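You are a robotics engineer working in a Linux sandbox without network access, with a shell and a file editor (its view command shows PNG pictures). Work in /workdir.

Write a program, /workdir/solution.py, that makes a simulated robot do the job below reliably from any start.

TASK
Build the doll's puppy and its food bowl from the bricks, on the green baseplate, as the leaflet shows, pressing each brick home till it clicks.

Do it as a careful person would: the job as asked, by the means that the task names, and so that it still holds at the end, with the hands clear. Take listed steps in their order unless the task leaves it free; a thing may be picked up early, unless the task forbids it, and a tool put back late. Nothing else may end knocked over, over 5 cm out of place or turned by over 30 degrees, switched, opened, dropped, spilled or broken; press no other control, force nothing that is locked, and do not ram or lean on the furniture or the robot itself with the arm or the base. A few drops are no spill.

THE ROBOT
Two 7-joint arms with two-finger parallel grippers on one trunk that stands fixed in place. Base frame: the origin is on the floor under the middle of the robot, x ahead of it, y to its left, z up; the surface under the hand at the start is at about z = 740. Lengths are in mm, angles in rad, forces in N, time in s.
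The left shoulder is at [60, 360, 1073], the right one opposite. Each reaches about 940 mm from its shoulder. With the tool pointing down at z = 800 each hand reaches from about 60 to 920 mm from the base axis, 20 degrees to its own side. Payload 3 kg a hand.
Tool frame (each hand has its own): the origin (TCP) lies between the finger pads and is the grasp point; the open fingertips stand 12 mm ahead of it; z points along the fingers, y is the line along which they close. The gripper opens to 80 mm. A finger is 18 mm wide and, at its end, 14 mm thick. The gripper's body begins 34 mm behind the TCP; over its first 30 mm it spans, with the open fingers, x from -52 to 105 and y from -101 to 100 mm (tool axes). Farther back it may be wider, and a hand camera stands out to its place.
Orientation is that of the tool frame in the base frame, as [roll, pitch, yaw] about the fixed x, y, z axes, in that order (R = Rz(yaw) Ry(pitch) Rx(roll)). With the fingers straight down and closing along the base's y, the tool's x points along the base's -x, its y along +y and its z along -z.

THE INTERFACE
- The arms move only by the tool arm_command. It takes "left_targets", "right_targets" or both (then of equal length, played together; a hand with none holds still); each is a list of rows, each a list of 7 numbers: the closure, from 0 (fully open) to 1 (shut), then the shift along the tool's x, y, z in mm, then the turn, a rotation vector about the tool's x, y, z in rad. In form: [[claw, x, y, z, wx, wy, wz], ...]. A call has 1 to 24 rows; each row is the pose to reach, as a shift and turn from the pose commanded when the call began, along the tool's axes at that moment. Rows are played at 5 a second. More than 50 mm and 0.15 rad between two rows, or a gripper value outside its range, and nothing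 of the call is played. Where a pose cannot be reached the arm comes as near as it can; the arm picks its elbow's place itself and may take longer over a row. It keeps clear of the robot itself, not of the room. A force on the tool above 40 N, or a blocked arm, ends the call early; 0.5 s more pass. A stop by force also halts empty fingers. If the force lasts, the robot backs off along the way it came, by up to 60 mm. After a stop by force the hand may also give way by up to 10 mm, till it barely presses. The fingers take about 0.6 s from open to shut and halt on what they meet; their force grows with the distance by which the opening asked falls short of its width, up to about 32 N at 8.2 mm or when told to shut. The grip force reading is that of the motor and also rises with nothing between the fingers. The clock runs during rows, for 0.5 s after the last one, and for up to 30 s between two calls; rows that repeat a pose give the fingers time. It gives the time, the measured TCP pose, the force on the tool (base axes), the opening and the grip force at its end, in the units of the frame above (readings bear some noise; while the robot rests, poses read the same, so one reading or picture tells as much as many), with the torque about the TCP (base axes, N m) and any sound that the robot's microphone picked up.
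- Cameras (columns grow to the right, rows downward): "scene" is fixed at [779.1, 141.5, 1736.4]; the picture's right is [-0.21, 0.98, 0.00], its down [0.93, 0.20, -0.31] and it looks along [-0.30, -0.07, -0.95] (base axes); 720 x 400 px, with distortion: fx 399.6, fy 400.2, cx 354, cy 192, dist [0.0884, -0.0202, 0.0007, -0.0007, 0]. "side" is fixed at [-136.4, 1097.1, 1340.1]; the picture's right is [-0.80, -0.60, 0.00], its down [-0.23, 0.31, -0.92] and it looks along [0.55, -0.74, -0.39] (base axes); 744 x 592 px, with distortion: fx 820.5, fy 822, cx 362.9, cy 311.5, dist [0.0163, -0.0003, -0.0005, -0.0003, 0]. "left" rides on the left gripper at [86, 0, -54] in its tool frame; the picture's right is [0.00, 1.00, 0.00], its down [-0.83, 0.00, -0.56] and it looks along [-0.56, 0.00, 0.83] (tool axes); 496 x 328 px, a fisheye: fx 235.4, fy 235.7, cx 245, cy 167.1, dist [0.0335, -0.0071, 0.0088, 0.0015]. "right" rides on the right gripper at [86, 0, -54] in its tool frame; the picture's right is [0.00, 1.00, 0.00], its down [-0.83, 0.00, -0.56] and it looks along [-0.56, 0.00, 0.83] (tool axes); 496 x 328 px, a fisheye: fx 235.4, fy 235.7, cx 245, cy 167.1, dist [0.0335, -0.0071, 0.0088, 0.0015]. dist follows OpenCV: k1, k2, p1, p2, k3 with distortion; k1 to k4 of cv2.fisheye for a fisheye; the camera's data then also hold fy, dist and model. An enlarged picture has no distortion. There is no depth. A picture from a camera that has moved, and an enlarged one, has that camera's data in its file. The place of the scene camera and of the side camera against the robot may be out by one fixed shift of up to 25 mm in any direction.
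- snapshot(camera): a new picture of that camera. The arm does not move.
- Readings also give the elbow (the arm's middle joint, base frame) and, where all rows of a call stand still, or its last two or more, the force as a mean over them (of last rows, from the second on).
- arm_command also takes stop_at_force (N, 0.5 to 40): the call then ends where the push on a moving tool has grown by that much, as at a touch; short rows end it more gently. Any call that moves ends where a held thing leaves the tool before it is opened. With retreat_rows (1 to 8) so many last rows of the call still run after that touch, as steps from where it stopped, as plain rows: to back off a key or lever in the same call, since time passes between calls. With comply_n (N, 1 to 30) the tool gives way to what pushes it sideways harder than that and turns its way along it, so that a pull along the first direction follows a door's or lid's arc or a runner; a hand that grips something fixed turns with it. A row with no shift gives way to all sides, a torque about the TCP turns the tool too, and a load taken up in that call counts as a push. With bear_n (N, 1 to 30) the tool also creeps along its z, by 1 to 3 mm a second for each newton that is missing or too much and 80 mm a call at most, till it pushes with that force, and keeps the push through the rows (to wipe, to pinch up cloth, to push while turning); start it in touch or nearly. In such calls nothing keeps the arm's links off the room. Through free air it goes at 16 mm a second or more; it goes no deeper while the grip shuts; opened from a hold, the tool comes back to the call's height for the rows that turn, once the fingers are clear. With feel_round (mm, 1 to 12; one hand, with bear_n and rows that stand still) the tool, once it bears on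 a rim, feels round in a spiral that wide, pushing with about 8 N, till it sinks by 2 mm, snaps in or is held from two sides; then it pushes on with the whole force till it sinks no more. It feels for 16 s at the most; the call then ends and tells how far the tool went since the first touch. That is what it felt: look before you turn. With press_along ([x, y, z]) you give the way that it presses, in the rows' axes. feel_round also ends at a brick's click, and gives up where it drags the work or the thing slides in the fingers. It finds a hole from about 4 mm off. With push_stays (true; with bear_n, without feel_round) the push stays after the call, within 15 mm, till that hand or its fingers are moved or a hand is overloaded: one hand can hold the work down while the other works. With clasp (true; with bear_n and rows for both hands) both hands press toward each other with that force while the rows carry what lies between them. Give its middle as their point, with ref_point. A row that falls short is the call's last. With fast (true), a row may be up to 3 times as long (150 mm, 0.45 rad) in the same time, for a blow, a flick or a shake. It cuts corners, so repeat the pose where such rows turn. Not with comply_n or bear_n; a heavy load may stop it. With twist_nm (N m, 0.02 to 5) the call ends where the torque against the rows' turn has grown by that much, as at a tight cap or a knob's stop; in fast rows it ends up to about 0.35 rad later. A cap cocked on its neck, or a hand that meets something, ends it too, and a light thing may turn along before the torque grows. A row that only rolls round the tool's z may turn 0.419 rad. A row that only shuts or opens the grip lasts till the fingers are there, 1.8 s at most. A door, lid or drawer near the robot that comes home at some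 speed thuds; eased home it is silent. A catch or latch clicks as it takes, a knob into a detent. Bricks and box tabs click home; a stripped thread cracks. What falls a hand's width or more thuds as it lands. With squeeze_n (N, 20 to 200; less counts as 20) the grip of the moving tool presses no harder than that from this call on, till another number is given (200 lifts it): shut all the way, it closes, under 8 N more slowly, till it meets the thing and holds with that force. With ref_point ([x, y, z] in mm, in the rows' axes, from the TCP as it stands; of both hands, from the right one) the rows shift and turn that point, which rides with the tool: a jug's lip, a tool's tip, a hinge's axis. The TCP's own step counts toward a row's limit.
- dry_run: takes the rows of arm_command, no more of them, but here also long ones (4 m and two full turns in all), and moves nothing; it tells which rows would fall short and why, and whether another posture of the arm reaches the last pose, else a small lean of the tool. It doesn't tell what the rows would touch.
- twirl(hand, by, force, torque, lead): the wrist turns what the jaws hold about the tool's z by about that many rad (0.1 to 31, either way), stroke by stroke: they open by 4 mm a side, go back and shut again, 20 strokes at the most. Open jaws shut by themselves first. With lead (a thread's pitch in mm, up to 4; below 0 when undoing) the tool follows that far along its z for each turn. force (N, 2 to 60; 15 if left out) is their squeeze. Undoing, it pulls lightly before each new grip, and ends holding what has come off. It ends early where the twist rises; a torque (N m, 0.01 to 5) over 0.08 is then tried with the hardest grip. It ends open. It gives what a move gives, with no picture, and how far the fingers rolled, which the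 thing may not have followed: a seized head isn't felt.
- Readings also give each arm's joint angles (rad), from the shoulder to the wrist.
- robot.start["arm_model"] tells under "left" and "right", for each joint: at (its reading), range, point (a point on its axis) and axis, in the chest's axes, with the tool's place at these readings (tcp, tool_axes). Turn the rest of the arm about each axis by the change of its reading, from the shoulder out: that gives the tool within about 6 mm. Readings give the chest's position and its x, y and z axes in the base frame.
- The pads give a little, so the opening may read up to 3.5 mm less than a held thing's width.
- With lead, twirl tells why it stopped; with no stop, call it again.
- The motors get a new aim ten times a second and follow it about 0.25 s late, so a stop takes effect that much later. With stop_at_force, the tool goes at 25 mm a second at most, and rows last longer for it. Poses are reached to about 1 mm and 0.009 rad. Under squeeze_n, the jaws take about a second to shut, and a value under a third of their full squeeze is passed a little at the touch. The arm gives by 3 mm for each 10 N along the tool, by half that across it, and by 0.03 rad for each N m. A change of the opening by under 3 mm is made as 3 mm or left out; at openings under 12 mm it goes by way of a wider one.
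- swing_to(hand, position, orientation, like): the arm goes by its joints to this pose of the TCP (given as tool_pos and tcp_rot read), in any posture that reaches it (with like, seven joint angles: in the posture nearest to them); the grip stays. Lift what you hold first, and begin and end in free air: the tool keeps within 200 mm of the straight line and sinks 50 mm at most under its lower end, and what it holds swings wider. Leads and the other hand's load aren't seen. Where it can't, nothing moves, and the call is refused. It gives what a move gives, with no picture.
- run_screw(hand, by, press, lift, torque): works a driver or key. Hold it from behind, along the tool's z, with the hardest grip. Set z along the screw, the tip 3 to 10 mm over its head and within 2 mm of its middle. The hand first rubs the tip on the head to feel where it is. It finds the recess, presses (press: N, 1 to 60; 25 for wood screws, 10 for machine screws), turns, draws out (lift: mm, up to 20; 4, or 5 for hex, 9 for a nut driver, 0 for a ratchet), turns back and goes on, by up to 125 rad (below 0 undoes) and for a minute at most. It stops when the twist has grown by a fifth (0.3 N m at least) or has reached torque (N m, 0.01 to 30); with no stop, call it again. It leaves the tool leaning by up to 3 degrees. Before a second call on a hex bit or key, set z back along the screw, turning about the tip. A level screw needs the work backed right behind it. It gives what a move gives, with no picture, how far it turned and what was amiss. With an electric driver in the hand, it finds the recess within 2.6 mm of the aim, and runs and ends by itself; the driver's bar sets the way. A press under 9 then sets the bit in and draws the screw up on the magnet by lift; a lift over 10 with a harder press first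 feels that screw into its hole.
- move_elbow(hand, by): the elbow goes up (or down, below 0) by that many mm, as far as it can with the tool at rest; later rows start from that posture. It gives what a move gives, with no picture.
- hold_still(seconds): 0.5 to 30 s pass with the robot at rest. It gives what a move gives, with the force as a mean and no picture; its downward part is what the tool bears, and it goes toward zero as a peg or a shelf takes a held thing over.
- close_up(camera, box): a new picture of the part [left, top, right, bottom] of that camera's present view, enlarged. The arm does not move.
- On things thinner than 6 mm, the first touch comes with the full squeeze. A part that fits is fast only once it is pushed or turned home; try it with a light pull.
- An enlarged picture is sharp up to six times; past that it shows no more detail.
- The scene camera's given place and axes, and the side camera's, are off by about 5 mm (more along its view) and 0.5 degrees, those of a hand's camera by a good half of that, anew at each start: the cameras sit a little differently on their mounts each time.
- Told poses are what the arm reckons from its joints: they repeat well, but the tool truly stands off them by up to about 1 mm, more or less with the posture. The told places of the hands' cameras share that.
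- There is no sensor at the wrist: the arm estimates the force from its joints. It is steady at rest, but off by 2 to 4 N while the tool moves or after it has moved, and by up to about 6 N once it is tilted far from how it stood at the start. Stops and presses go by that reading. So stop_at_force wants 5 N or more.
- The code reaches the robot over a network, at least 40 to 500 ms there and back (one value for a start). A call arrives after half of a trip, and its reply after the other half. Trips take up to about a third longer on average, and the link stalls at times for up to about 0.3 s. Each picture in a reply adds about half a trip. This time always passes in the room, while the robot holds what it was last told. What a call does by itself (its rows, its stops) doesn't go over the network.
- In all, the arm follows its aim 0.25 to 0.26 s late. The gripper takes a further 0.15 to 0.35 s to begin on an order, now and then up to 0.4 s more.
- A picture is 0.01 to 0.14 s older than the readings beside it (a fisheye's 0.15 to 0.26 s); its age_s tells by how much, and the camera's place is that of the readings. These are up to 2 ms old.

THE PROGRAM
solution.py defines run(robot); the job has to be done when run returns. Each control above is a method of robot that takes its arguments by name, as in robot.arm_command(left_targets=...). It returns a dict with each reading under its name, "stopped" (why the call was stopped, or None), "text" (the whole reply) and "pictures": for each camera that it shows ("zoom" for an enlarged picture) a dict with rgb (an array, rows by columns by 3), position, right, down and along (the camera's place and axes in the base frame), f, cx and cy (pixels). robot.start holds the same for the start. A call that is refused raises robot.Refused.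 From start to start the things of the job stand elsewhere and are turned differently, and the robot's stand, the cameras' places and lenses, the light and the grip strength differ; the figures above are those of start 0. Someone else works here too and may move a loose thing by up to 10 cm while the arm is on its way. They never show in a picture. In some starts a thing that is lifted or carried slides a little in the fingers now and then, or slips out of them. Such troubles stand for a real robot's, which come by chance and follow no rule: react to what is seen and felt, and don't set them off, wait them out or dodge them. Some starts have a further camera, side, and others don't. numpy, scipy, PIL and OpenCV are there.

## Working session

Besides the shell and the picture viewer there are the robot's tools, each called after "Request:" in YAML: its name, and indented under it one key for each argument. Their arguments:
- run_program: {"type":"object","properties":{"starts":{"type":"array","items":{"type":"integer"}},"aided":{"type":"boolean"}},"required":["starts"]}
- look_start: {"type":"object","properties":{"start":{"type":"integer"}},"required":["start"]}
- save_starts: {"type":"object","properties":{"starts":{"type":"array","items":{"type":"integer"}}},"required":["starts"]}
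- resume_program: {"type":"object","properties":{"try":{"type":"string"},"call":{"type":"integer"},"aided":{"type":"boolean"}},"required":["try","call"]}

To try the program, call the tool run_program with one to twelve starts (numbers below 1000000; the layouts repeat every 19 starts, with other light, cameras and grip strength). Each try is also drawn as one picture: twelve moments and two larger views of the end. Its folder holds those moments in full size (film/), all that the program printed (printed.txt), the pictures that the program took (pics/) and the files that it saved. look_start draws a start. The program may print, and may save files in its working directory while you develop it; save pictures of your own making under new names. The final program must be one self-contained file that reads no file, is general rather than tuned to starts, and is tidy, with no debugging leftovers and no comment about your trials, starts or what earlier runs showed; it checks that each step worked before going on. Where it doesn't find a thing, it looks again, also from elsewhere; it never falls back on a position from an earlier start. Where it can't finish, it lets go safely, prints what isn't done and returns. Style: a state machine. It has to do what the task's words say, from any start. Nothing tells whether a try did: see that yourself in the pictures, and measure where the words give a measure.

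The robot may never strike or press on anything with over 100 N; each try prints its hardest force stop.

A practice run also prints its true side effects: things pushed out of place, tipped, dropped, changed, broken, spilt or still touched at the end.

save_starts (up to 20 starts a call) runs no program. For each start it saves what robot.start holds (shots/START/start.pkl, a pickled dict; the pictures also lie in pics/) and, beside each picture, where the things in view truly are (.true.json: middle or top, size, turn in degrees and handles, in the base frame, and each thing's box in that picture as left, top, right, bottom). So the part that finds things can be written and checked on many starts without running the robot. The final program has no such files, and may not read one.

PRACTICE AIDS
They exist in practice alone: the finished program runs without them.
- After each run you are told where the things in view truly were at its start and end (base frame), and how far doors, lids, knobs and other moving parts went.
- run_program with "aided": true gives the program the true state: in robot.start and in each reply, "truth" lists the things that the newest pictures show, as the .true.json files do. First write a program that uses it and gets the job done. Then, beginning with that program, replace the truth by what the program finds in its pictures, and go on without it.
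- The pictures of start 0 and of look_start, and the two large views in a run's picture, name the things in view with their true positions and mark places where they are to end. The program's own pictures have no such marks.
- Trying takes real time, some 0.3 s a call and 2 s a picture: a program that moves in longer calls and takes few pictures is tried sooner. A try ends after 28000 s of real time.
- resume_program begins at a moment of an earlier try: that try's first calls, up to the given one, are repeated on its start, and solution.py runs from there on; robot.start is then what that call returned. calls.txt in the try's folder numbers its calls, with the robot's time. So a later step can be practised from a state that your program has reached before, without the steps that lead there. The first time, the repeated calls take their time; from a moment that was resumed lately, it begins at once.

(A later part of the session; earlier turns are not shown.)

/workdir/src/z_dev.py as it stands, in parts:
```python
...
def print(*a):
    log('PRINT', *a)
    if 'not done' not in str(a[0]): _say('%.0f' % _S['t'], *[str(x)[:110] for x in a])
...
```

```bash
cd /workdir && cat src/e_planning.py
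```

```text
# ---------------------------------------------------------------- what is where, and how to take it

LOOK_BACK = 38.0    # how far short of a piece the hand stops to look at it
RELEASE = 7.0       # how much the fingers open to let go
LEAST_ROOM = 1.2    # between the gripper and anything that it is not to touch
LOWEST_TRAVEL = TABLE + 62
SLIDE_LENGTH = 60.0
HEADINGS = np.arange(24) * np.pi / 12


def gripper_blocks(opening):
    return np.concatenate([finger_blocks(opening), np.array([PALM] + HOUSING, float) + [-4, 4]])


def lowest_point(tool, blocks):
    return tool[2, 3] + (blocks * tool[2, :3, None]).min(2).sum(1).min()


RIGHTING_LEANS = [(lean, lowest_point(FINGERS_DOWN @ turn(y=lean), gripper_blocks(WIDEST)))
                  for lean in np.radians(np.arange(-45, 61, 4.5))]


def clearance(tool, opening, points, load=None):
    """The room left round the gripper (and a load: shape, pose in the tool) as it comes in along its z."""
    blocks = gripper_blocks(opening)
    if load is not None:
        hull = apply(load[1], load[0].hull)
        blocks = np.concatenate([blocks, [np.c_[hull.min(0), hull.max(0)]]])
    lowest = lowest_point(tool, blocks)
    if lowest < TABLE + LEAST_ROOM / 2:
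        return lowest - TABLE - LEAST_ROOM
    local = apply(inverse(tool), points)
    local = local[(np.abs(local[:, :2]) < 140).all(1) & (local[:, 2] < blocks[:, 2, 1].max() + 30)]
    beside = np.maximum(blocks[:, None, :2, 0] - local[:, :2], local[:, :2] - blocks[:, None, :2, 1])
    gaps = np.maximum(beside.max(2), local[:, 2] - blocks[:, 2, 1:])
    return float(gaps.min(initial=30.0))


def nearby(points, pose, radius):
    return points[np.linalg.norm(points[:, :2] - pose[:2, 3], axis=1) < radius]


def thinned(clouds):
    """Clouds of points as one, without the points that all but repeat another."""
    points = np.vstack([np.empty((0, 3)), *clouds])
    return points[np.unique(points // 5, axis=0, return_index=True)[1]]


def room_at_seat(tool, grip, points):
    return min(clearance(tool, grip.width + spare, points) for spare in (0, RELEASE))


def drawn_back(tool, distance=LOOK_BACK):
    return tool @ shift(z=-distance)


@dataclass(eq=False)
class Grip:
    """The tool's pose in a piece's frame, the width between the fingers, and how awkward that is.

    The ending is the piece's pose when it is set down again, but for its place and heading.
    """
    hold: np.ndarray
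    width: float
    cost: float
    ending: np.ndarray = field(default_factory=lambda: shift(z=TABLE))


def tip_height(shape):
    """How far over a piece's underside the fingertips end."""
    return 6.5 if shape.height > PLATE else 1.7


def leaning(lean):
    """The tool's pose, leaning about the closing line, whose fingertips come down to the origin."""
    return FINGERS_DOWN @ turn(y=lean) @ shift(FINGER_HALF * np.sign(lean), 0, -TIP)


def grips_on(shape, offsets, leans):
    """Grips on parallel sides, shifted along the fingers' width and leaning."""
    for quarter, along, lean in product(range(0, 4, 2 if shape.sloped else 1), offsets, np.radians(leans)):
        length, width = 2 * np.roll(shape.half, quarter)
        if width < WIDEST - 12 and abs(along) <= length / 2 - 4:
            hold = turn(z=quarter * QUARTER) @ shift(along, 0, tip_height(shape)) @ leaning(lean)
            yield Grip(hold, width, abs(along) + 200 * abs(lean) + abs(width - 32) / 4)


def pad_share(shape, hold, gap):
    """How much of the poorer pad has the piece under it, with the pads that far apart."""
    pad = np.array(list(product(np.linspace(-8.6, 8.6, 12), [gap / 2], np.linspace(-4, TIP - 0.5, 12))))
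    return min((depth_inside(apply(hold, pad * [1, side, 1]), [(shape, np.eye(4))]) > 0).mean() for side in (1, -1))


def toppling(shape, pose):
    """How badly a piece let go in a pose lands: upright below 0.5, on a side up to 1.5, else on its top."""
    up = pose[2, :3] / np.r_[shape.half, shape.height / 2]
    return np.arctan2(np.abs(up[:2]).max(), up[2]) / QUARTER


def righted(shape, hold):
    """The most upright pose in which a piece can be let go on the table, over the origin, and what that costs."""
    options = []
    for lean, lowest in RIGHTING_LEANS:
        pose = FINGERS_DOWN @ turn(y=lean) @ inverse(hold)
        bottom = apply(pose, shape.hull)[:, 2].min()
        drop = max(0.5, bottom - lowest + 1.5)
        if drop < 6:
            cost = np.interp(toppling(shape, pose), [0, 0.25, 0.5, 1.0, 1.4, 2], [0, 30, 250, 300, 700, 750])
            cost += 60 * np.arccos(np.clip(pose[2, 2], -1, 1)) + 30 * abs(lean) + 6 * drop
            options.append((cost, shift(*-apply(pose, shape.middle)[:2], TABLE + drop - bottom) @ pose))
    return min(options, key=lambda option: option[0], default=(np.inf, None))


def stray_grips(piece, play):
    """Grips on opposite faces of a piece that lies anyhow, with some play along them; the best first."""
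    shape, down = piece.kind.shape, -piece.pose[2, :3]
    grips = []
    for across in [*np.eye(3), *-np.eye(3)]:
        low, high = np.sort(shape.hull @ across)[[0, -1]]
        if abs(across @ down) > 0.65 or high - low > WIDEST - 12:
            continue
        along = np.cross(across, down) / np.linalg.norm(np.cross(across, down))
        frame = shift(*shape.middle + ((low + high) / 2 - shape.middle @ across) * across)
        frame[:3, :3] = np.c_[-along, across, np.cross(across, along)]
        bottom = apply(inverse(frame), shape.hull)[:, 2].min()
        gap = max(high - low - 2 - 2 * STUD_HEIGHT * abs(across[2]), 0)
        for lean, aside, up in product(np.radians((-29.5, -20, -10, 0, 10, 20, 30, 38, 45)),
                                       (0, -6, 6, -11, 11, -17, 17, -24, 24), (1.5, 2.5, 4, 7, 11, 16, 22)):
            hold = frame @ shift(aside, 0, bottom + up) @ leaning(lean)
            share = min(pad_share(shape, shift(*error * along) @ hold, gap) for error in (-play, play))
            if share > 0.04:
                cost, ending = righted(shape, hold)
                cost += 30 * abs(lean) + 4 / share + 60 * abs(across[2]) + abs(aside) / 2
                grips.append(Grip(hold, high - low, cost, ending))
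    return sorted((grip for grip in grips if grip.ending is not None), key=lambda grip: grip.cost)


def pushing_tools(piece, way, hands):
    """Poses of a hand's shut fingers behind a piece that is to go a certain way, or else bearing on its top."""
    surface = apply(piece.pose, piece.kind.shape.surface)
    top = surface[:, 2].max()
    contacts = (8, 0), (4, 0), (2, 0), (2, 0.5 * piece.kind.shape.half.min())
    leans = np.radians((0, 10, -10, 20, -20, 30, 42))
    for (depth, ahead), lean, hand, yaw in product(contacts, leans, hands, HEADINGS):
        tips = np.r_[surface[surface[:, 2] > top - depth, :2].mean(0), top - depth] + ahead * way
        tool = level(*tips, hand.azimuth(tips) + yaw) @ leaning(lean)
        if hand.side_lean(tool) > 0.5:
            continue
        if depth > 2:
            behind = (shift(*-back * way) @ tool for back in range(14, 66, 3))
            tool = next((tool for tool in behind if clearance(tool, 0, surface) > LEAST_ROOM), None)
        if tool is not None:
            yield hand, tool


@dataclass(eq=False)
class Job:
    """One hand takes one piece, from the given one of its like poses, to a seat or to a spot on the table."""
    hand: Hand
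    piece: Piece
    source: np.ndarray
    grip: Grip
    opening: float
    cost: float
    seat: Seat = None
    spot: np.ndarray = None
    sliding: bool = False

    @property
    def tool(self):
        return self.source @ self.grip.hold


class Table:
    """What is known of the things on the table."""

    def __init__(self, hands):
        self.hands = hands
        self.base = None
        self.built, self.loose, self.tried = [], [], []
        self.leaflets = self.clutter = np.empty((0, 3))
        self.known_top = np.empty((0, 2), np.float32)

    @property
    def open_seats(self):
        return [seat for seat in PLAN if seat not in self.built]

    def parts(self, seats=None):
        """The baseplate and the pieces on it as shapes with poses in the baseplate's frame."""
        seats = self.built if seats is None else seats
        return [(BASEPLATE.shape, np.eye(4))] + [(seat.kind.shape, seat.pose) for seat in seats]

    def bodies(self, seats=None):
        return [] if self.base is None else [(shape, self.base @ at) for shape, at in self.parts(seats)]

    @property
    def top(self):
        """The height of what is built, over the table."""
        return max(at[2, 3] + shape.top for shape, at in self.parts())

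    def obstacles(self, without=None, seats=None):
        bodies = self.bodies(seats) + [piece.body for piece in self.loose if piece is not without]
        return np.vstack([self.leaflets, self.clutter] + [apply(at, shape.surface) for shape, at in bodies])

    def sure_of(self, kind):
        """The loose pieces of a kind that were seen well, but no more than the open seats call for."""
        pieces = sorted((piece for piece in self.loose if piece.kind is kind), key=lambda piece: -piece.score)
        return [piece for piece in pieces if piece.score > FAIRLY][:self.wanted(kind)]

    def wanted(self, kind):
        return sum(seat.kind is kind for seat in self.open_seats)

    def missing(self):
        return [kind for kind in KINDS if len(self.sure_of(kind)) < self.wanted(kind)]

    def known(self):
        built = [Piece(seat.kind, self.base @ seat.pose) for seat in self.built]
        return [Piece(BASEPLATE, self.base)] + built + [piece for kind in KINDS for piece in self.sure_of(kind)]

    def locate_baseplate(self, scans):
        """Brings the baseplate's pose up to date from (plan view, labels) pairs."""
        pose, score = max((find_baseplate(*scan, self.parts(), self.base) for scan in scans), key=lambda fit: fit[1])
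        if score > (FAINT if self.base is None else FAIRLY):
            self.base = levelled(pose, TABLE)
            if not self.built:
                self.base = min(Piece(BASEPLATE, self.base).like_poses(), key=self.remoteness)

    def take_stock(self, scans):
        """Brings the baseplate's pose and the loose pieces up to date."""
        self.locate_baseplate(scans)
        found = []
        for plan, labels in scans:
            labels = np.where(silhouettes(plan, self.bodies()), UNSEEN, labels)
            found += find_pieces(plan, labels)
            self.loose = [piece for piece in self.loose if not is_gone(plan, labels, piece)]
        for piece in sorted(found, key=lambda piece: -piece.score):
            rivals = [other for other in self.loose if apart(piece.pose, other.pose) < 18]
            if not any(other.astray or other.score > piece.score for other in rivals):
                self.loose = [other for other in self.loose if other not in rivals] + [piece]

    def admit(self, piece):
        """Takes in a piece that was looked at from all sides, in place of what it was taken for before."""
        known = self.known()
        self.loose = [other for other in self.loose if other in known or apart(piece.pose, other.pose) > 25] + [piece]
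        distance = np.linalg.norm(self.clutter[:, :2] - piece.pose[:2, 3], axis=1)
        self.clutter = self.clutter[distance > np.linalg.norm(piece.kind.shape.half) + 20]

    def take_surroundings(self, scans):
        """Notes the leaflets, the clutter, and where there surely is table top."""
        bodies = self.bodies() + [piece.body for piece in self.loose]
        boards, clutter = [], []
        for plan, labels in scans:
            taken = silhouettes(plan, bodies)
            found = find_leaflets(plan, np.where(taken, WOOD, labels), self.base[0, 3])
            clutter.append(find_clutter(plan, labels, taken | covered_by(plan, found)))
            boards += found
        self.leaflets, self.clutter = thinned(boards), thinned(clutter)
        sure = [self.base] + [piece.pose for piece in self.loose if piece.score > FAIRLY]
        self.known_top = np.vstack([self.known_top, np.float32(sure)[:, :2, 3]])

    def remoteness(self, base):
        """How far the arms have to stretch to build on a baseplate in this pose."""
        return sum(min(np.linalg.norm((base @ seat.pose)[:2, 3] - hand.shoulder[:2]) for hand in self.hands) ** 8
                   for seat in PLAN)

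    def open_side(self, seat):
        """The direction (x, y in the seat's frame) away from the built pieces that stand against a seat."""
        away = np.zeros(2)
        for other in self.built:
            corners = apply(inverse(seat.pose) @ other.pose, other.kind.shape.hull)
            low, high = corners.min(0), corners.max(0)
            gaps = np.maximum(low[:2], -high[:2]) - seat.kind.shape.half
            if high[2] > STUD_HEIGHT + 1 and gaps.max() < 1 and gaps.min() < -1:
                away[gaps.argmax()] -= np.sign(low[gaps.argmax()])
        return away

    def seat_grips(self, seat, hand, seats=None):
        """The grips with which a hand can set a piece on its seat, and what each costs there."""
        points = nearby(self.obstacles(seats=seats), self.base, 260)
        options = []
        for grip in grips_on(seat.kind.shape, (0, -3.5, 3.5), (0, -10, 10, -20, 20)):
            tool = self.base @ seat.pose @ grip.hold
            slack = min(hand.slack(tool), hand.slack(raised(tool, 45)))
            cost = grip.cost + max(0, 40 - slack)
            if slack < 8 or (options and cost > min(cost for _, cost in options) + 40):
                continue
            if room_at_seat(tool, grip, points) >= LEAST_ROOM:
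                options.append((grip, cost))
        return options

    def was_tried(self, tool):
        """How often a piece was gone for with about this tool pose, in vain."""
        return sum(apart(tool, old) < 40 and abs(wrap(heading(tool) - heading(old))) < 0.3 for old in self.tried)

    def picks(self, hand, piece, grips, points):
        """The ways in which a hand can take a piece with the given (grip, cost) pairs."""
        points = nearby(points, piece.pose, 320)
        for source, (grip, cost) in product(piece.like_poses(), grips):
            tool = source @ grip.hold
            slack = min(hand.slack(tool), hand.slack(drawn_back(tool)))
            if slack < 4:
                continue
            for spare in (15, 11, 8):
                room = clearance(tool, grip.width + spare, points)
                if room >= spare / 4:
                    cost += max(0, 40 - slack) + 3 * (15 - spare) + 3 * max(0, 10 - room)
                    cost += np.linalg.norm(tool[:3, 3] - hand.shoulder) / 20 + 2 * abs(hand.roll(tool))
                    cost += 40 * hand.side_lean(tool)
                    cost += 200 * max(0, 0.45 - piece.score) + 150 * self.was_tried(tool)
                    yield Job(hand, piece, source, grip, grip.width + spare, cost)
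                    break

    def free_picks(self, piece, points):
        """Any way at all of taking a piece; a leaning tool is tried only where an upright one fails."""
        for leans in ((0,), (-12, 12, -24, 24), (30, 35, 39, 42, 45)):
            grips = [(grip, grip.cost) for grip in grips_on(piece.kind.shape, (0, -11, 11, -27, 27), leans)]
            jobs = [job for hand in self.hands for job in self.picks(hand, piece, grips, points)]
            yield from sorted(jobs, key=lambda job: job.cost)

    def direct_jobs(self, seat):
        jobs = []
        for hand in self.hands:
            grips = self.seat_grips(seat, hand)
            for piece in self.loose:
                if piece.kind is seat.kind and not piece.astray:
                    jobs += self.picks(hand, piece, grips, self.obstacles(piece))
        for job in jobs:
            job.seat = seat
            job.cost += apart(job.source, self.base) / 30
        return sorted(jobs, key=lambda job: job.cost)

    def inside_top(self, place):
        """How far a place (x, y) lies inside the known part of the table top."""
        return cv2.pointPolygonTest(cv2.convexHull(self.known_top), tuple(map(float, place)), True)

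    def spots(self, piece):
        """Free places on the known part of the table top, the handiest first."""
        ranges = (np.arange(low, high, 20.0) for low, high in zip(self.known_top.min(0), self.known_top.max(0)))
        grid = np.array([place for place in product(*ranges) if self.inside_top(place) > 0])
        points = self.obstacles(piece)
        room = cKDTree(points[:, :2]).query(grid)[0] - np.linalg.norm(piece.kind.shape.half)
        cost = np.linalg.norm(grid - [480, 0], axis=1) - 4 * np.minimum(room, 40)
        return [grid[i] for i in np.argsort(cost) if room[i] > 8]

    def set_downs(self, job):
        """Poses on the table in which a job's hand can leave its piece."""
        points, hand, hold = self.obstacles(job.piece), job.hand, job.grip.hold
        for x, y in self.spots(job.piece)[:None if job.piece.astray else 80]:
            spots = [level(x, y, 0, yaw) @ job.grip.ending for yaw in HEADINGS[::1 if job.piece.astray else 2]]
            for spot in sorted(spots, key=lambda spot: hand.side_lean(spot @ hold)):
                tool = spot @ hold
                if hand.side_lean(tool) < 0.4 and hand.slack(tool) > 30 and clearance(tool, job.opening, points) > 6:
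                    yield spot

    def halfway_spots(self, job):
        """The spots for a piece that is astray where it lands upright, or can be turned further from."""
        kind, points = job.piece.kind, self.obstacles(job.piece)
        landing = toppling(kind.shape, job.grip.ending)
        onward = None
        for spot in islice(self.set_downs(job), 150):
            there = Piece(kind, spot)
            onward = onward or [(grip, 0) for grip in stray_grips(there, 2.0)
                                if toppling(kind.shape, grip.ending) < landing - 0.5][:60]
            if landing < 0.5 or any(any(self.picks(hand, there, onward, points)) for hand in self.hands):
                yield spot

    def rescue(self, piece):
        """A job that takes a piece that is astray to a free spot, and turns it as far upright as may be.

        Where there is no room to come in square to it, the closing fingers square it.
        """
        points = nearby(self.obstacles(), piece.pose, 320)
        middle = apply(piece.pose, piece.kind.shape.middle)
        for twist in (0, 0.13, -0.13, 0.26, -0.26, 0.39, -0.39):
            squared = Piece(piece.kind, level(*middle, twist) @ shift(*-middle) @ piece.pose, piece.score)
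            jobs = (job for grip in stray_grips(piece, 2.0 + 16 * abs(twist)) for hand in self.hands
                    for job in self.picks(hand, squared, [(grip, grip.cost)], points))
            for count in (30, 60, 120):
                for job in sorted(islice(jobs, count), key=lambda job: job.cost)[:15]:
                    job.piece = piece
                    job.spot = next(self.halfway_spots(job), None)
                    if job.spot is not None:
                        return job
        return None

    def open_ways(self, piece):
        """Directions in which a piece can be pushed into the open and stay on the table, the freest first."""
        points = self.obstacles(piece)
        walls = cKDTree(points[points[:, 2] > TABLE + BASEPLATE.shape.top + 1, :2])
        middle, ways = apply(piece.pose, piece.kind.shape.middle), []
        for way in (turn(z=angle)[:3, 0] for angle in HEADINGS):
            path = np.linspace(middle, middle + SLIDE_LENGTH * way, 7)[:, :2]
            room = walls.query(path, distance_upper_bound=100)[0].clip(max=100)
            if room.min() > min(room[0] - 8, 22) and self.inside_top(path[-1]) > min(self.inside_top(path[0]), -25):
                ways.append((room[-1], way))
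        return [way for _, way in sorted(ways, key=lambda entry: -entry[0])]

    def relay(self, piece):
        """A job that sets a piece down where it can be taken to its seat from."""
        seat = next((seat for seat in self.open_seats if seat.kind is piece.kind), None)
        if seat is None or piece.astray:
            return None
        later = self.built + self.open_seats[:self.open_seats.index(seat)]
        grips = {hand: self.seat_grips(seat, hand, later) for hand in self.hands}
        fair = 70 + min((cost for options in grips.values() for _, cost in options), default=0)
        points = self.obstacles(piece, later)
        for job in islice(self.free_picks(piece, self.obstacles(piece)), 8):
            for spot in self.set_downs(job):
                if any(onward.cost < fair for hand in self.hands
                       for onward in self.picks(hand, Piece(piece.kind, spot), grips[hand], points)):
                    job.spot = spot
                    return job
        return None

    def slide(self, piece):
        """A job in which the shut fingers push or drag a piece that cannot be gripped to where it can."""
        points = nearby(self.obstacles(piece), piece.pose, 320)
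        for way in self.open_ways(piece):
            steps = np.array([shift(*length * way) for length in np.linspace(0, SLIDE_LENGTH, 7)])
            end = steps[-1] @ piece.pose
            if not piece.astray and not any(self.free_picks(Piece(piece.kind, end), points)):
                continue
            for hand, tool in pushing_tools(piece, way, self.hands):
                clear = (hand.slack(pose) > 4 and clearance(pose, 0, points) > LEAST_ROOM for pose in steps @ tool)
                if not self.was_tried(tool) and all(clear):
                    grip = Grip(inverse(piece.pose) @ tool, 0.0, 0.0)
                    return Job(hand, piece, piece.pose, grip, 0.0, 0.0, spot=end, sliding=True)
        return None

    def crown_of(self, seat):
        """Where a built piece is pressed, in its own frame; an overhanging one is pressed through what covers it."""
        crown = np.array([*seat.kind.shape.crown, 0.0])
        for other in self.built if seat.overhanging else [seat]:
            at = inverse(seat.pose) @ other.pose
            if (np.abs(apply(inverse(at), crown)[:2]) < other.kind.shape.half).all():
                crown[2] = max(crown[2], at[2, 3] + other.kind.shape.top)
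        return crown

    def presses(self):
        """Jobs in which the shut fingers press the built pieces that they can get at, the weakest joints first."""
        points, jobs = nearby(self.obstacles(), self.base, 260), []
        for seat in sorted(reversed(self.built), key=lambda seat: not seat.overhanging):
            piece, crown, options = Piece(seat.kind, self.base @ seat.pose), self.crown_of(seat), []
            leans = np.radians((0,) if len(seat.kind.shape.studs) else (0, -10, 10, -20, 20))
            for hand, quarter, along, lean in product(self.hands, range(4), (0, -3.5, 3.5, -7, 7), leans):
                hold = shift(*crown) @ turn(z=quarter * QUARTER) @ shift(x=along) @ leaning(lean)
                tool = piece.pose @ hold
                if hand.slack(tool) > 8 and clearance(raised(tool, 3), 0, points) > LEAST_ROOM:
                    room = min(clearance(raised(tool, up), 0, points) for up in (3, 30, 60, 90))
                    cost = abs(along) + 40 * abs(lean) + max(0, 40 - hand.slack(tool)) + abs(hand.roll(tool))
                    if room > LEAST_ROOM:
                        options.append(Job(hand, piece, piece.pose, Grip(hold, 0.0, 0.0), 0.0, cost - 8 * room, seat))
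            jobs += sorted(options, key=lambda job: job.cost)[:1]
        return jobs

    def endangered(self, job):
        """A piece that can be taken now, but no longer once this job's piece is seated."""
        for piece in self.loose:
            if piece is not job.piece and apart(piece.pose, self.base) < 260:
                later, now = self.obstacles(piece, self.built + [job.seat]), self.obstacles(piece)
                if not any(self.free_picks(piece, later)) and any(self.free_picks(piece, now)):
                    return piece
        return None

    def next_job(self):
        """The next piece to seat, or else a move that makes that possible."""
        strays = [piece for piece in self.loose if piece.astray]
        for job in filter(None, chain(map(self.rescue, strays), map(self.slide, strays))):
            return job
        seat = self.open_seats[0]
        jobs = self.direct_jobs(seat)
        if jobs:
            threatened = self.endangered(jobs[0])
            return (threatened and self.relay(threatened)) or jobs[0]
        wanted = [piece for piece in self.loose if piece.kind is seat.kind]
        neighbours = [piece for piece in self.loose if piece.kind is not seat.kind
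                      and any(apart(piece.pose, other.pose) < 90 for other in wanted)]
        moves = chain(map(self.relay, wanted + neighbours), map(self.slide, wanted))
        return next(filter(None, moves), None)

    def way(self, hand, target, load=None):
        """The stops of the lowest clear way to a pose; a load is kept low until near the end."""
        points = self.obstacles()
        start, opening = hand.pose, max(hand.width, hand.opening)
        for detour, rise in product((0, 120, 240), np.arange(0, 300, 25.0)):
            ends = [raised(end, max(0, LOWEST_TRAVEL + rise - end[2, 3])) for end in (start, target)]
            direct = hand.line(*ends, 20.0)
            if detour:
                ends.insert(1, shift(x=-detour) @ direct[len(direct) // 2])
            elif load is not None and apart(*ends) > 200:
                near = next(pose for pose in direct if apart(pose, target) < 150)
                ends.insert(1, raised(near, min(0, ends[0][2, 3] - near[2, 3])))
            poses = [pose for a, b in zip(ends, ends[1:]) for pose in hand.line(a, b, 25.0)]
            if all(hand.slack(pose) > 0 and clearance(pose, opening, points, load) > 12 for pose in poses):
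                stops = [stop for stop, last in zip(ends + [target], [start] + ends) if not np.allclose(stop, last)]
                return stops or [target]
        raise Trouble(f"there is no clear way for the {hand.side} hand")
```

```bash
cd /workdir && for r in 040 041 042 043 044 045; do echo == $r; head -3 runs/${r}_start84/calls.txt | cut -c1-100; wc -l runs/${r}_start84/calls.txt; cut -c1-220 runs/${r}_start84/printed.txt | head -30; done; grep -h -o "heard.*" runs/0[23]*/log.txt | sort | uniq -c | sort -rn | head -20
```

```text
== 040
1 1.0 s arm_command
2 1.4 s close_up
3 3.0 s arm_command
719 runs/040_start84/calls.txt
['heard: click']
left [686.2, 177.6, 878.5] [3.136, -0.005, 1.454] [-2.1, -0.8, 22.6] [0.38, 0.29, 0.29] 30.7
right [378.9, -500.3, 1059.9] [-3.14, -0.002, 3.141] [-1.4, 0.8, 0.4] [-0.12, -0.13, 0.03] 74.6
== 041
1 1.0 s arm_command
2 1.4 s close_up
3 3.0 s arm_command
722 runs/041_start84/calls.txt
['heard: pop']
left [685.8, 177.7, 878.6] [3.138, -0.005, 1.454] [0.9, -1.4, 0.0] [0.31, 0.19, 0.32] 38.6
right [379.5, -499.9, 1059.7] [-3.14, -0.002, 3.141] [-1.4, 0.8, 0.3] [-0.13, -0.13, 0.03] 74.6
== 042
1 1.0 s arm_command
2 1.4 s close_up
3 3.0 s arm_command
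769 runs/042_start84/calls.txt
mid1 end [686.2, 177.5, 884.8] F [-4.5, 1.3, 31.4] T [0.18, 0.21, 0.23] w 0.0
mid1 up [686.0, 178.5, 897.7] F [-2.3, -1.5, -0.3] T [0.27, -0.19, 0.14] w 0.0
mid2 end [685.4, 177.8, 885.0] F [-4.3, 1.7, 31.6] T [0.17, 0.32, 0.34] w 0.0
mid2 up [686.2, 177.9, 898.4] F [0.4, -2.2, -1.1] T [0.26, 0.15, 0.26] w 0.0
near end [687.2, 193.7, 885.1] F [-1.6, 1.0, 18.8] T [0.16, 0.41, 0.28] w 0.0
near up [687.8, 193.6, 897.9] F [-0.3, -1.3, -0.4] T [0.31, 0.03, 0.18] w 0.0
far end [684.1, 161.7, 885.0] F [-2.3, 0.4, 17.9] T [0.3, 0.35, 0.26] w 0.0
far up [684.0, 162.0, 897.9] F [0.2, -0.8, -1.6] T [0.17, 0.12, 0.17] w 0.0
mid3 end [685.7, 178.0, 884.7] F [-7.4, 1.5, 35.7] T [0.19, 0.15, 0.24] w 0.0
mid3 up [685.2, 177.9, 897.5] F [-1.2, 0.3, -0.1] T [0.1, -0.16, 0.16] w 0.0
{'click': 0, 'pop': 0}
== 043
1 1.0 s arm_command
2 1.4 s close_up
3 3.0 s arm_command
745 runs/043_start84/calls.txt
tail end [757.5, 169.9, 846.0] F [-5.1, 1.2, 31.1] T [0.22, 0.09, 0.28] w 0.0
tail up [756.5, 170.9, 860.0] F [0.7, -0.4, 0.0] T [0.2, 0.17, 0.1] w 0.0
nose stroke [655.4, 182.2, 855.5] F [0.4, -1.5, 4.9] T [0.39, 0.27, 0.2] w 0.0 heard: click
nose end [655.1, 181.9, 854.7] F [-1.5, -1.0, 14.7] T [0.41, 0.16, 0.23] w 0.0
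nose up [655.5, 182.0, 868.1] F [-1.9, -0.4, -0.6] T [0.21, -0.02, 0.15] w 0.0
{'click': 1, 'pop': 0}
== 044
1 1.0 s arm_command
2 1.4 s close_up
3 3.0 s arm_command
1166 runs/044_start84/calls.txt
1360 a piece is loose on its seat
1402 mend 17 {'click': 18, 'pop': 0} -> {'click': 18, 'pop': 0} unfast 2
1418 mend 16 {'click': 18, 'pop': 0} -> {'click': 18, 'pop': 0} unfast 2
1439 mend 14 {'click': 18, 'pop': 0} -> {'click': 19, 'pop': 0} unfast 1
1458 mend 19 {'click': 19, 'pop': 0} -> {'click': 19, 'pop': 0} unfast 1
1483 mend 11 {'click': 19, 'pop': 0} -> {'click': 19, 'pop': 0} unfast 1
1483 a piece is loose on its seat
1503 mend 17 {'click': 19, 'pop': 0} -> {'click': 19, 'pop': 0} unfast 1
1520 mend 16 {'click': 19, 'pop': 0} -> {'click': 19, 'pop': 0} unfast 1
1539 mend 14 {'click': 19, 'pop': 0} -> {'click': 19, 'pop': 0} unfast 1
1560 mend 19 {'click': 19, 'pop': 0} -> {'click': 19, 'pop': 0} unfast 1
1585 mend 11 {'click': 19, 'pop': 0} -> {'click': 19, 'pop': 0} unfast 1
1585 a piece is loose on its seat
1608 mend 17 {'click': 19, 'pop': 0} -> {'click': 19, 'pop': 0} unfast 1
1624 mend 16 {'click': 19, 'pop': 0} -> {'click': 19, 'pop': 0} unfast 1
1646 mend 14 {'click': 19, 'pop': 0} -> {'click': 19, 'pop': 0} unfast 1
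1666 mend 19 {'click': 19, 'pop': 0} -> {'click': 19, 'pop': 0} unfast 1
1689 mend 11 {'click': 19, 'pop': 0} -> {'click': 19, 'pop': 0} unfast 1
1689 a piece is loose on its seat
1711 mend 17 {'click': 19, 'pop': 0} -> {'click': 19, 'pop': 0} unfast 1
1728 mend 16 {'click': 19, 'pop': 0} -> {'click': 19, 'pop': 0} unfast 1
1750 mend 14 {'click': 19, 'pop': 0} -> {'click': 19, 'pop': 0} unfast 1
1771 mend 19 {'click': 19, 'pop': 0} -> {'click': 19, 'pop': 0} unfast 1
1795 mend 11 {'click': 19, 'pop': 0} -> {'click': 19, 'pop': 0} unfast 1
1795 a piece is loose on its seat
1815 mend 17 {'click': 19, 'pop': 0} -> {'click': 19, 'pop': 0} unfast 1
1831 mend 16 {'click': 19, 'pop': 0} -> {'click': 19, 'pop': 0} unfast 1
1851 mend 14 {'click': 19, 'pop': 0} -> {'click': 19, 'pop': 0} unfast 1
1872 mend 19 {'click': 19, 'pop': 0} -> {'click': 19, 'pop': 0} unfast 1
1897 mend 11 {'click': 19, 'pop': 0} -> {'click': 19, 'pop': 0} unfast 1
== 045
1 1.0 s arm_command
2 1.4 s close_up
3 3.0 s arm_command
897 runs/045_start84/calls.txt
1359 a piece is loose on its seat
1401 mend 17 {'click': 18, 'pop': 0} -> {'click': 18, 'pop': 0} unfast 2
1418 mend 16 {'click': 18, 'pop': 0} -> {'click': 18, 'pop': 0} unfast 2
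1437 mend 14 {'click': 18, 'pop': 0} -> {'click': 19, 'pop': 0} unfast 1
1456 mend 19 {'click': 19, 'pop': 0} -> {'click': 19, 'pop': 0} unfast 1
1480 mend 11 {'click': 19, 'pop': 0} -> {'click': 19, 'pop': 0} unfast 1
1501 mend 9 {'click': 19, 'pop': 0} -> {'click': 19, 'pop': 0} unfast 1
built 20 troubles 0 real 130
   1131 heard: click
     27 heard: thud
      6 heard: pop
      2 heard: thud stopped in row 9 (left hand): the held thing left the tool; the commanded pose is now the measured one
      2 heard: thud stopped in row 17 (left hand): the held thing left the tool; the commanded pose is now the measured one
      1 heard: thud stopped in row 6 (right hand): the held thing left the tool; the commanded pose is now the measured one
      1 heard: thud stopped in row 22 (left hand): the held thing left the tool; the commanded pose is now the measured one
      1 heard: thud stopped in row 20 (left hand): the held thing left the tool; the commanded pose is now the measured one
      1 heard: thud stopped in row 19 (right hand): the held thing left the tool; the commanded pose is now the measured one
      1 heard: thud stopped in row 16 (left hand): the held thing left the tool; the commanded pose is now the measured one
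      1 heard: thud stopped in row 14 (left hand): the held thing left the tool; the commanded pose is now the measured one
      1 heard: thud stopped in row 13 (right hand): the held thing left the tool; the commanded pose is now the measured one
      1 heard: thud stopped in row 10 (left hand): the held thing left the tool; the commanded pose is now the measured one
      1 heard: pop, pop, pop, pop, pop
      1 heard: click, pop
      1 heard: click, click
      1 heard: click stopped in row 4 (right hand): the force on the tool passed its limit at 40 N (the readings are from after the stop); the commanded pose is now the measured one
      1 heard: click stopped in row 4 (left hand): the force on the tool passed its limit at 40 N (the readings are from after the stop); the commanded pose is now the measured one
```

```bash
cd /workdir && cat > solution.py <<'E'
def run(robot):
    s = robot.start
    print([l for l in s['text'].splitlines() if l.startswith('heard')], s['left_tool_pos'], s['left_wrist_force'], s['left_width'])
E
sed -n '/def verify/,/def tamp/p' src_038/f_builder.py
```

```text
    def verify(self):
        hand, table, seat = self.job.hand, self.table, self.job.seat
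        shape = seat.kind.shape
        view = hand.photograph(np.vstack([apply(raised(self.target, up), shape.hull) for up in (0, -BRICK)]), 14.0)
        self.target = self.see_seat(view, seat, self.target, [(shape, self.target)])
        edges = visible_edges(view, [(shape, np.eye(4))], self.target, table.bodies())
        pose = refine_pose([(view, edges)], self.target, self.target, [1, 1, 1, 0.01, 0.01, 0.02], 1.5)
        error = np.linalg.norm(offset(self.target, pose)[:3]) if balanced_support(view, edges, pose) > 0.3 else np.inf
        if not self.all_fast and error < 4 and self.tamps < 2:
            return State.TAMP
        if error > 1.5:
            raise Trouble(f"the {seat.kind.name} does not sit on its seat")
        if not self.clicked:
            print(f"the {seat.kind.name} sits on its seat, but no click was heard")
        table.base = levelled(self.target @ inverse(seat.pose), TABLE)
        table.built.append(seat)
        self.surveys = 0
        return State.CHOOSE

    def tamp(self):
```

Request:
resume_program:
  try: "039_start84"
  call: 731
  aided: true

```text
start 84: the program ran to its end; ended at 1227 s after 0 calls; force stops 0; side effects: puppy is still touched; picture: runs/046_start84/film.png
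truly, at the start (base frame, mm): green base plate middle [703.0, 174.0, 745.0], turned 174.0 degrees; white two-by-two brick middle [572.0, -162.0, 752.0], turned 76.0 degrees; white two-by-two brick middle [614.0, 272.0, 752.0], turned 71.0 degrees; orange two-by-two brick middle [584.0, 94.0, 752.0], turned -164.0 degrees; orange two-by-two brick middle [496.0, 85.0, 752.0], turned 109.0 degrees; blue two-by-two brick middle [735.0, 449.0, 752.0], turned 46.0 degrees; yellow two-by-two building tile middle [586.0, -330.0, 743.0], turned -126.0 degrees; white two-by-six building plate middle [622.0, 441.0, 745.0], turned 148.0 degrees; orange two-by-four brick middle [853.0, -199.0, 752.0], turned -73.0 degrees; white two-by-two brick middle [575.0, -58.0, 752.0], turned 156.0 degrees; brown two-by-two building tile middle [694.0, 334.0, 743.0], turned -16.0 degrees; orange two-by-two sloped brick middle [532.0, 374.0, 752.0], turned 126.0 degrees; red two-by-two building plate middle [666.0, -204.0, 745.0], turned 168.0 degrees; white two-by-three brick middle [615.0, 31.0, 752.0], turned -160.0 degrees; orange two-by-four building plate middle [691.0, -66.0, 745.0], turned -162.0 degrees; black one-by-two building tile middle [672.0, 271.0, 743.0], turned 126.0 degrees
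truly, at the end (base frame, mm): green base plate middle [701.0, 177.0, 745.0], turned 173.0 degrees; white two-by-two brick middle [685.0, 178.0, 803.0], turned 173.0 degrees; white two-by-two brick middle [749.0, 171.0, 758.0], turned 83.0 degrees; orange two-by-two brick middle [685.0, 178.0, 777.0], turned -97.0 degrees; orange two-by-two brick middle [749.0, 171.0, 777.0], turned -97.0 degrees; blue two-by-two brick middle [641.0, 216.0, 758.0], turned 173.0 degrees; yellow two-by-two building tile middle [641.0, 216.0, 769.0], turned -97.0 degrees; white two-by-six building plate middle [717.0, 175.0, 790.0], turned 173.0 degrees; orange two-by-four brick middle [733.0, 173.0, 803.0], turned -7.0 degrees; white two-by-two brick middle [685.0, 178.0, 758.0], turned -97.0 degrees; brown two-by-two building tile middle [717.0, 175.0, 814.0], turned -7.0 degrees; orange two-by-two sloped brick middle [749.0, 171.0, 822.0], turned 173.0 degrees; red two-by-two building plate middle [685.0, 178.0, 816.0], turned -7.0 degrees; white two-by-three brick middle [677.0, 179.0, 828.0], turned -7.0 degrees; orange two-by-four building plate middle [685.0, 178.0, 841.0], turned -97.0 degrees; black one-by-two building tile middle [661.0, 181.0, 839.0], turned 83.0 degrees
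[] [686.1, 177.6, 885.0] [-3.8, 1.8, 28.9] 0.0
```

Request:
resume_program:
  try: "039_start84"
  call: 732
  aided: true

```text
start 84: the program ran to its end; ended at 1229 s after 0 calls; force stops 0; side effects: none; picture: runs/047_start84/film.png
truly, at the start (base frame, mm): green base plate middle [703.0, 174.0, 745.0], turned 174.0 degrees; white two-by-two brick middle [572.0, -162.0, 752.0], turned 76.0 degrees; white two-by-two brick middle [614.0, 272.0, 752.0], turned 71.0 degrees; orange two-by-two brick middle [584.0, 94.0, 752.0], turned -164.0 degrees; orange two-by-two brick middle [496.0, 85.0, 752.0], turned 109.0 degrees; blue two-by-two brick middle [735.0, 449.0, 752.0], turned 46.0 degrees; yellow two-by-two building tile middle [586.0, -330.0, 743.0], turned -126.0 degrees; white two-by-six building plate middle [622.0, 441.0, 745.0], turned 148.0 degrees; orange two-by-four brick middle [853.0, -199.0, 752.0], turned -73.0 degrees; white two-by-two brick middle [575.0, -58.0, 752.0], turned 156.0 degrees; brown two-by-two building tile middle [694.0, 334.0, 743.0], turned -16.0 degrees; orange two-by-two sloped brick middle [532.0, 374.0, 752.0], turned 126.0 degrees; red two-by-two building plate middle [666.0, -204.0, 745.0], turned 168.0 degrees; white two-by-three brick middle [615.0, 31.0, 752.0], turned -160.0 degrees; orange two-by-four building plate middle [691.0, -66.0, 745.0], turned -162.0 degrees; black one-by-two building tile middle [672.0, 271.0, 743.0], turned 126.0 degrees
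truly, at the end (base frame, mm): green base plate middle [699.0, 177.0, 745.0], turned 173.0 degrees; white two-by-two brick middle [683.0, 179.0, 803.0], turned 173.0 degrees; white two-by-two brick middle [747.0, 171.0, 758.0], turned 83.0 degrees; orange two-by-two brick middle [683.0, 179.0, 777.0], turned -97.0 degrees; orange two-by-two brick middle [747.0, 171.0, 777.0], turned -97.0 degrees; blue two-by-two brick middle [640.0, 217.0, 758.0], turned 173.0 degrees; yellow two-by-two building tile middle [640.0, 217.0, 769.0], turned -97.0 degrees; white two-by-six building plate middle [715.0, 175.0, 790.0], turned 173.0 degrees; orange two-by-four brick middle [731.0, 173.0, 803.0], turned -7.0 degrees; white two-by-two brick middle [683.0, 179.0, 758.0], turned -97.0 degrees; brown two-by-two building tile middle [715.0, 175.0, 814.0], turned -7.0 degrees; orange two-by-two sloped brick middle [747.0, 171.0, 822.0], turned 173.0 degrees; red two-by-two building plate middle [683.0, 179.0, 816.0], turned -7.0 degrees; white two-by-three brick middle [675.0, 180.0, 829.0], turned -7.0 degrees; orange two-by-four building plate middle [683.0, 179.0, 841.0], turned -97.0 degrees; black one-by-two building tile middle [660.0, 182.0, 840.0], turned 83.0 degrees
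[] [685.9, 177.9, 913.3] [1.1, -1.1, 0.0] 0.0
```

Request:
resume_program:
  try: "039_start84"
  call: 743
  aided: true

```text
start 84: the program ran to its end; ended at 1248 s after 0 calls; force stops 0; side effects: none; picture: runs/048_start84/film.png
truly, at the start (base frame, mm): green base plate middle [703.0, 174.0, 745.0], turned 174.0 degrees; white two-by-two brick middle [572.0, -162.0, 752.0], turned 76.0 degrees; white two-by-two brick middle [614.0, 272.0, 752.0], turned 71.0 degrees; orange two-by-two brick middle [584.0, 94.0, 752.0], turned -164.0 degrees; orange two-by-two brick middle [496.0, 85.0, 752.0], turned 109.0 degrees; blue two-by-two brick middle [735.0, 449.0, 752.0], turned 46.0 degrees; yellow two-by-two building tile middle [586.0, -330.0, 743.0], turned -126.0 degrees; white two-by-six building plate middle [622.0, 441.0, 745.0], turned 148.0 degrees; orange two-by-four brick middle [853.0, -199.0, 752.0], turned -73.0 degrees; white two-by-two brick middle [575.0, -58.0, 752.0], turned 156.0 degrees; brown two-by-two building tile middle [694.0, 334.0, 743.0], turned -16.0 degrees; orange two-by-two sloped brick middle [532.0, 374.0, 752.0], turned 126.0 degrees; red two-by-two building plate middle [666.0, -204.0, 745.0], turned 168.0 degrees; white two-by-three brick middle [615.0, 31.0, 752.0], turned -160.0 degrees; orange two-by-four building plate middle [691.0, -66.0, 745.0], turned -162.0 degrees; black one-by-two building tile middle [672.0, 271.0, 743.0], turned 126.0 degrees
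truly, at the end (base frame, mm): green base plate middle [699.0, 177.0, 745.0], turned 173.0 degrees; white two-by-two brick middle [683.0, 179.0, 803.0], turned 173.0 degrees; white two-by-two brick middle [746.0, 172.0, 758.0], turned 83.0 degrees; orange two-by-two brick middle [683.0, 179.0, 777.0], turned -97.0 degrees; orange two-by-two brick middle [746.0, 172.0, 777.0], turned -97.0 degrees; blue two-by-two brick middle [639.0, 217.0, 758.0], turned 173.0 degrees; yellow two-by-two building tile middle [639.0, 217.0, 769.0], turned -97.0 degrees; white two-by-six building plate middle [715.0, 175.0, 790.0], turned 173.0 degrees; orange two-by-four brick middle [730.0, 173.0, 803.0], turned -7.0 degrees; white two-by-two brick middle [683.0, 179.0, 758.0], turned -97.0 degrees; brown two-by-two building tile middle [715.0, 175.0, 814.0], turned -7.0 degrees; orange two-by-two sloped brick middle [746.0, 171.0, 822.0], turned 173.0 degrees; red two-by-two building plate middle [683.0, 179.0, 816.0], turned -7.0 degrees; white two-by-three brick middle [675.0, 180.0, 829.0], turned -7.0 degrees; orange two-by-four building plate middle [683.0, 179.0, 841.0], turned -97.0 degrees; black one-by-two building tile middle [659.0, 182.0, 840.0], turned 83.0 degrees
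[] [685.1, 178.3, 913.0] [-0.2, -0.9, -0.6] 0.0
```

Request:
resume_program:
  try: "039_start84"
  call: 720
  aided: true

```text
start 84: the program ran to its end; ended at 1210 s after 0 calls; force stops 0; side effects: puppy is still touched; picture: runs/049_start84/film.png
truly, at the start (base frame, mm): green base plate middle [703.0, 174.0, 745.0], turned 174.0 degrees; white two-by-two brick middle [572.0, -162.0, 752.0], turned 76.0 degrees; white two-by-two brick middle [614.0, 272.0, 752.0], turned 71.0 degrees; orange two-by-two brick middle [584.0, 94.0, 752.0], turned -164.0 degrees; orange two-by-two brick middle [496.0, 85.0, 752.0], turned 109.0 degrees; blue two-by-two brick middle [735.0, 449.0, 752.0], turned 46.0 degrees; yellow two-by-two building tile middle [586.0, -330.0, 743.0], turned -126.0 degrees; white two-by-six building plate middle [622.0, 441.0, 745.0], turned 148.0 degrees; orange two-by-four brick middle [853.0, -199.0, 752.0], turned -73.0 degrees; white two-by-two brick middle [575.0, -58.0, 752.0], turned 156.0 degrees; brown two-by-two building tile middle [694.0, 334.0, 743.0], turned -16.0 degrees; orange two-by-two sloped brick middle [532.0, 374.0, 752.0], turned 126.0 degrees; red two-by-two building plate middle [666.0, -204.0, 745.0], turned 168.0 degrees; white two-by-three brick middle [615.0, 31.0, 752.0], turned -160.0 degrees; orange two-by-four building plate middle [691.0, -66.0, 745.0], turned -162.0 degrees; black one-by-two building tile middle [672.0, 271.0, 743.0], turned 126.0 degrees
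truly, at the end (base frame, mm): green base plate middle [702.0, 177.0, 745.0], turned 173.0 degrees; white two-by-two brick middle [686.0, 178.0, 803.0], turned 173.0 degrees; white two-by-two brick middle [749.0, 171.0, 758.0], turned 83.0 degrees; orange two-by-two brick middle [686.0, 178.0, 777.0], turned -97.0 degrees; orange two-by-two brick middle [749.0, 171.0, 777.0], turned -97.0 degrees; blue two-by-two brick middle [642.0, 216.0, 758.0], turned 173.0 degrees; yellow two-by-two building tile middle [642.0, 216.0, 769.0], turned -97.0 degrees; white two-by-six building plate middle [717.0, 175.0, 790.0], turned 173.0 degrees; orange two-by-four brick middle [733.0, 173.0, 803.0], turned -7.0 degrees; white two-by-two brick middle [686.0, 178.0, 758.0], turned -97.0 degrees; brown two-by-two building tile middle [717.0, 175.0, 814.0], turned -7.0 degrees; orange two-by-two sloped brick middle [749.0, 171.0, 822.0], turned 173.0 degrees; red two-by-two building plate middle [686.0, 178.0, 816.0], turned -7.0 degrees; white two-by-three brick middle [678.0, 179.0, 829.0], turned -7.0 degrees; orange two-by-four building plate middle [686.0, 178.0, 841.0], turned -97.0 degrees; black one-by-two building tile middle [662.0, 181.0, 840.0], turned 83.0 degrees
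['heard: pop'] [686.1, 177.7, 878.6] [2.5, -1.6, 3.4] 30.7
```

```bash
cd /workdir && cp final_038.py solution.py && for f in $(grep -l "heard:.*pop" runs/0*/log.txt); do echo "== $f"; grep -n -B7 -A1 "heard:.*pop" $f | grep -v -E "sight err|\(real" | sed -E 's/ j .* (heard.*)$/ \1/; s/ j [-0-9. ]*$//' | cut -c1-150 | tail -8;  awk '/ALIGNED/{a=$3} /heard:.*pop/{print "seat", a}' $f; done 2>&1 | tail -90
```

```text
== runs/013_start2/log.txt
609- 609.5    cmd l 3  [712.3, -30.8, 854.0] F [1.0, -1.1, 0.5] w 31.0
610- 609.5    SUNK 2.8 [ 0.69  0.34  3.62 -3.36 -1.84 -5.18] clicks 0 F 0.5
612- 611.1    cmd l 4  [712.6, -31.2, 853.8] F [-0.6, -0.1, 6.1] w 31.0
613- 611.1    SUNK 4.0 [ 0.12 -0.01  3.3  -3.73 -1.69 -5.81] clicks 0 F 6.1
614: 612.5    cmd l 4  [712.8, -32.4, 853.4] F [-1.8, -1.1, 12.3] w 31.0 heard: pop
615- 612.5    SUNK 4.0 [-1.11 -0.23  2.9  -3.74  1.31 -5.81] clicks 0 F 12.3
616: 614.0    cmd l 4  [713.1, -34.1, 852.3] F [-2.4, -2.7, 16.2] w 31.0 heard: pop, pop
617- 614.0    SUNK 4.0 [-2.86 -0.59  1.81 -5.75  5.31 -4.82] clicks 0 F 16.2
seat 13
seat 13
== runs/019_start10/log.txt
151- 187.7    cmd r 3 {'stop_at_force': 8} [520.2, -80.6, 793.4] F [0.7, -0.7, 0.1] w 30.8
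153- 188.8    cmd r 2 {'stop_at_force': 8} [520.1, -80.4, 789.0] F [0.4, 0.1, 1.5] w 30.8
155- 188.8    ALIGNED 3 [ 0.03  0.08  5.37  1.38  3.61 -1.41]
157: 190.1    cmd r 3  [520.5, -80.4, 787.9] F [-1.1, -0.6, 5.7] w 30.8 heard: pop
158- 190.1    SUNK 2.4 [ 0.46  0.14  4.27 -0.8   1.61 -2.41] clicks 0 F 5.7 gap 4.0 POP
seat 3
== runs/022_start12/log.txt
593- 567.3    cmd r 4  [538.4, 141.3, 831.0] F [-2.1, -1.9, 16.5] w 30.7
594- 567.3    SUNK 4.0 [-0.66  0.01 -0.26  6.38  9.68  2.2 ] clicks 0 F 16.5 gap 0.2
595- 568.7    cmd r 4  [538.2, 141.1, 831.0] F [-1.4, -1.0, 21.0] w 30.7
596- 568.7    SUNK 4.0 [-0.47 -0.17 -0.26  6.39 11.68  2.19] clicks 0 F 21.0 gap 0.1
597- 570.1    cmd r 4  [538.4, 141.1, 830.9] F [-4.1, -4.0, 28.6] w 30.7
598- 570.1    SUNK 4.0 [-0.56 -0.01 -0.36  4.39 14.68  2.14] clicks 0 F 28.6 gap 0.0
599: 572.5    cmd r 9  [538.2, 140.9, 831.1] F [0.6, 1.6, 3.7] w 30.7 heard: click, pop
600- 572.5    SUNK -15.3 [-0.2  -0.19 -0.16  4.38  7.68  2.15] clicks 0 F 3.7 gap -0.0
seat 11
== runs/025_start3/log.txt
634- 885.4    SUNK -3.7 [-0.02  0.1   0.06 -2.72  3.91 -5.85] clicks 1 F 4.1 gap 0.1
637: 888.3    cmd r 1  [559.6, 68.7, 824.9] F [-1.4, -1.5, -0.2] w 38.6 heard: pop
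638- 890.0    cmd r 4  [558.9, 68.3, 858.8] F [-0.3, -1.4, 0.1] w 38.6
--
837-1349.6    cmd r 14  [556.7, 75.9, 865.9] F [-0.4, -2.2, -0.8] w 30.8
840-1352.5    cmd r 2 {'stop_at_force': 9} [558.2, 75.3, 859.9] F [-0.4, -1.6, 0.0] w 30.8
842-1354.8    cmd r 3 {'stop_at_force': 9} [557.7, 75.7, 845.4] F [-0.3, -2.0, 0.0] w 30.8
844:1356.7    cmd r 2 {'stop_at_force': 9} [558.1, 74.8, 840.1] F [-1.0, -1.2, -0.4] w 30.8 heard: pop
seat 10
seat 11
== runs/028_start10/log.txt
926-1125.5    cmd r 12  [450.2, -28.9, 800.7] F [0.8, 0.6, 1.7] w 46.8
928-1129.0    cmd r 2 {'stop_at_force': 9} [476.1, -35.9, 773.9] F [1.8, 1.9, 3.2] w 46.8
929-1130.2    cmd r 1  [476.1, -35.7, 773.9] F [1.6, 2.2, 3.5] w 31.2
930-1132.9    cmd r 4 {'stop_at_force': 15} [450.2, -28.9, 806.4] F [1.7, 1.0, -0.1] w 31.2
931-1132.9    TAKEN [-0.01  0.   -0.18  0.   -1.73  0.  ] z 57.42
933:1138.4    cmd r 24  [507.8, 38.7, 793.7] F [-2.6, -0.1, 2.8] w 31.2 heard: pop, pop, pop, pop, pop
934:1139.6     move_elbow heard: pop
935-1140.9    cmd r 2 {'stop_at_force': 9} [508.1, 39.1, 787.2] F [-2.2, 0.3, 2.8] w 31.2 j 0.6 0.9 0.2 1.5 -0.1 1.4 -2.9 stopped in row 1 (right hand
seat 15
seat 15
== runs/028_start12/log.txt
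541- 597.8    SUNK 4.0 [-0.77  0.1   2.69  3.93 -2.22 -2.51] clicks 0 F 6.5 gap 3.2
542- 599.1    cmd r 4  [529.2, 77.3, 809.5] F [0.4, 0.9, 9.3] w 30.9 heard: click
543- 599.1    SUNK 4.0 [-0.61  0.06 -0.01  5.93  0.77 -0.51] clicks 1 F 9.3 gap 0.4
544- 600.3    cmd r 3  [529.1, 77.2, 809.5] F [1.3, 0.2, 4.9] w 30.9
545- 600.3    SUNK -3.1 [-0.46 -0.04 -0.01  4.93 -1.22 -2.51] clicks 1 F 4.9 gap 0.3
548: 602.4    cmd r 1  [529.0, 77.2, 809.4] F [0.5, 0.5, 1.2] w 38.9 heard: pop
549- 603.8    cmd r 4  [528.9, 77.3, 843.3] F [0.6, 1.1, 0.0] w 38.9
seat 8
== runs/030_start26/log.txt
292- 265.2    SUNK 4.0 [-0.73 -0.17  2.6  -1.21  2.04  3.74] clicks 0 F 4.4 gap 3.1
293- 266.5    cmd l 4  [697.7, 144.7, 765.4] F [-1.6, -0.1, 8.0] w 30.8 heard: click
294- 266.5    SUNK 4.0 [-0.73  0.13  0.1  -1.21  2.04  3.74] clicks 1 F 8.0 gap 0.5
295- 267.7    cmd l 3  [697.2, 145.1, 765.1] F [0.5, -0.2, 2.5] w 30.8
296- 267.7    SUNK -3.8 [-0.24 -0.28 -0.2  -1.21  2.04  4.74] clicks 1 F 2.5 gap -0.1
299: 269.3    cmd l 1  [697.0, 145.3, 764.0] F [0.3, -0.5, -1.3] w 38.9 heard: pop
300- 270.6    cmd l 4  [696.1, 144.8, 798.6] F [-0.2, -0.6, 0.0] w 38.9
seat 4
== runs/030_start37/log.txt
608- 653.5    SUNK 3.5 [-0.36  0.14  0.06  2.29 -1.04  2.82] clicks 0 F 15.3 gap 0.3
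609- 654.6    cmd l 2  [694.9, 140.0, 832.9] F [0.4, 2.4, 18.6] w 30.8
610- 654.6    SUNK 1.1 [-0.29  0.1  -0.05  4.3   0.96  2.83] clicks 0 F 18.6 gap 0.2
611- 656.5    cmd l 6  [695.0, 140.0, 833.0] F [2.3, 1.9, 4.7] w 30.8 heard: click
612- 656.5    SUNK -8.0 [-0.31  0.2   0.05  4.3   0.96  2.83] clicks 1 F 4.7 gap 0.3
615: 658.8    cmd l 1  [694.0, 139.6, 831.1] F [1.6, -0.2, 0.5] w 39.0 heard: pop
616- 660.4    cmd l 4  [693.0, 139.3, 865.3] F [-0.1, 0.5, -0.4] w 39.0
seat 11
```

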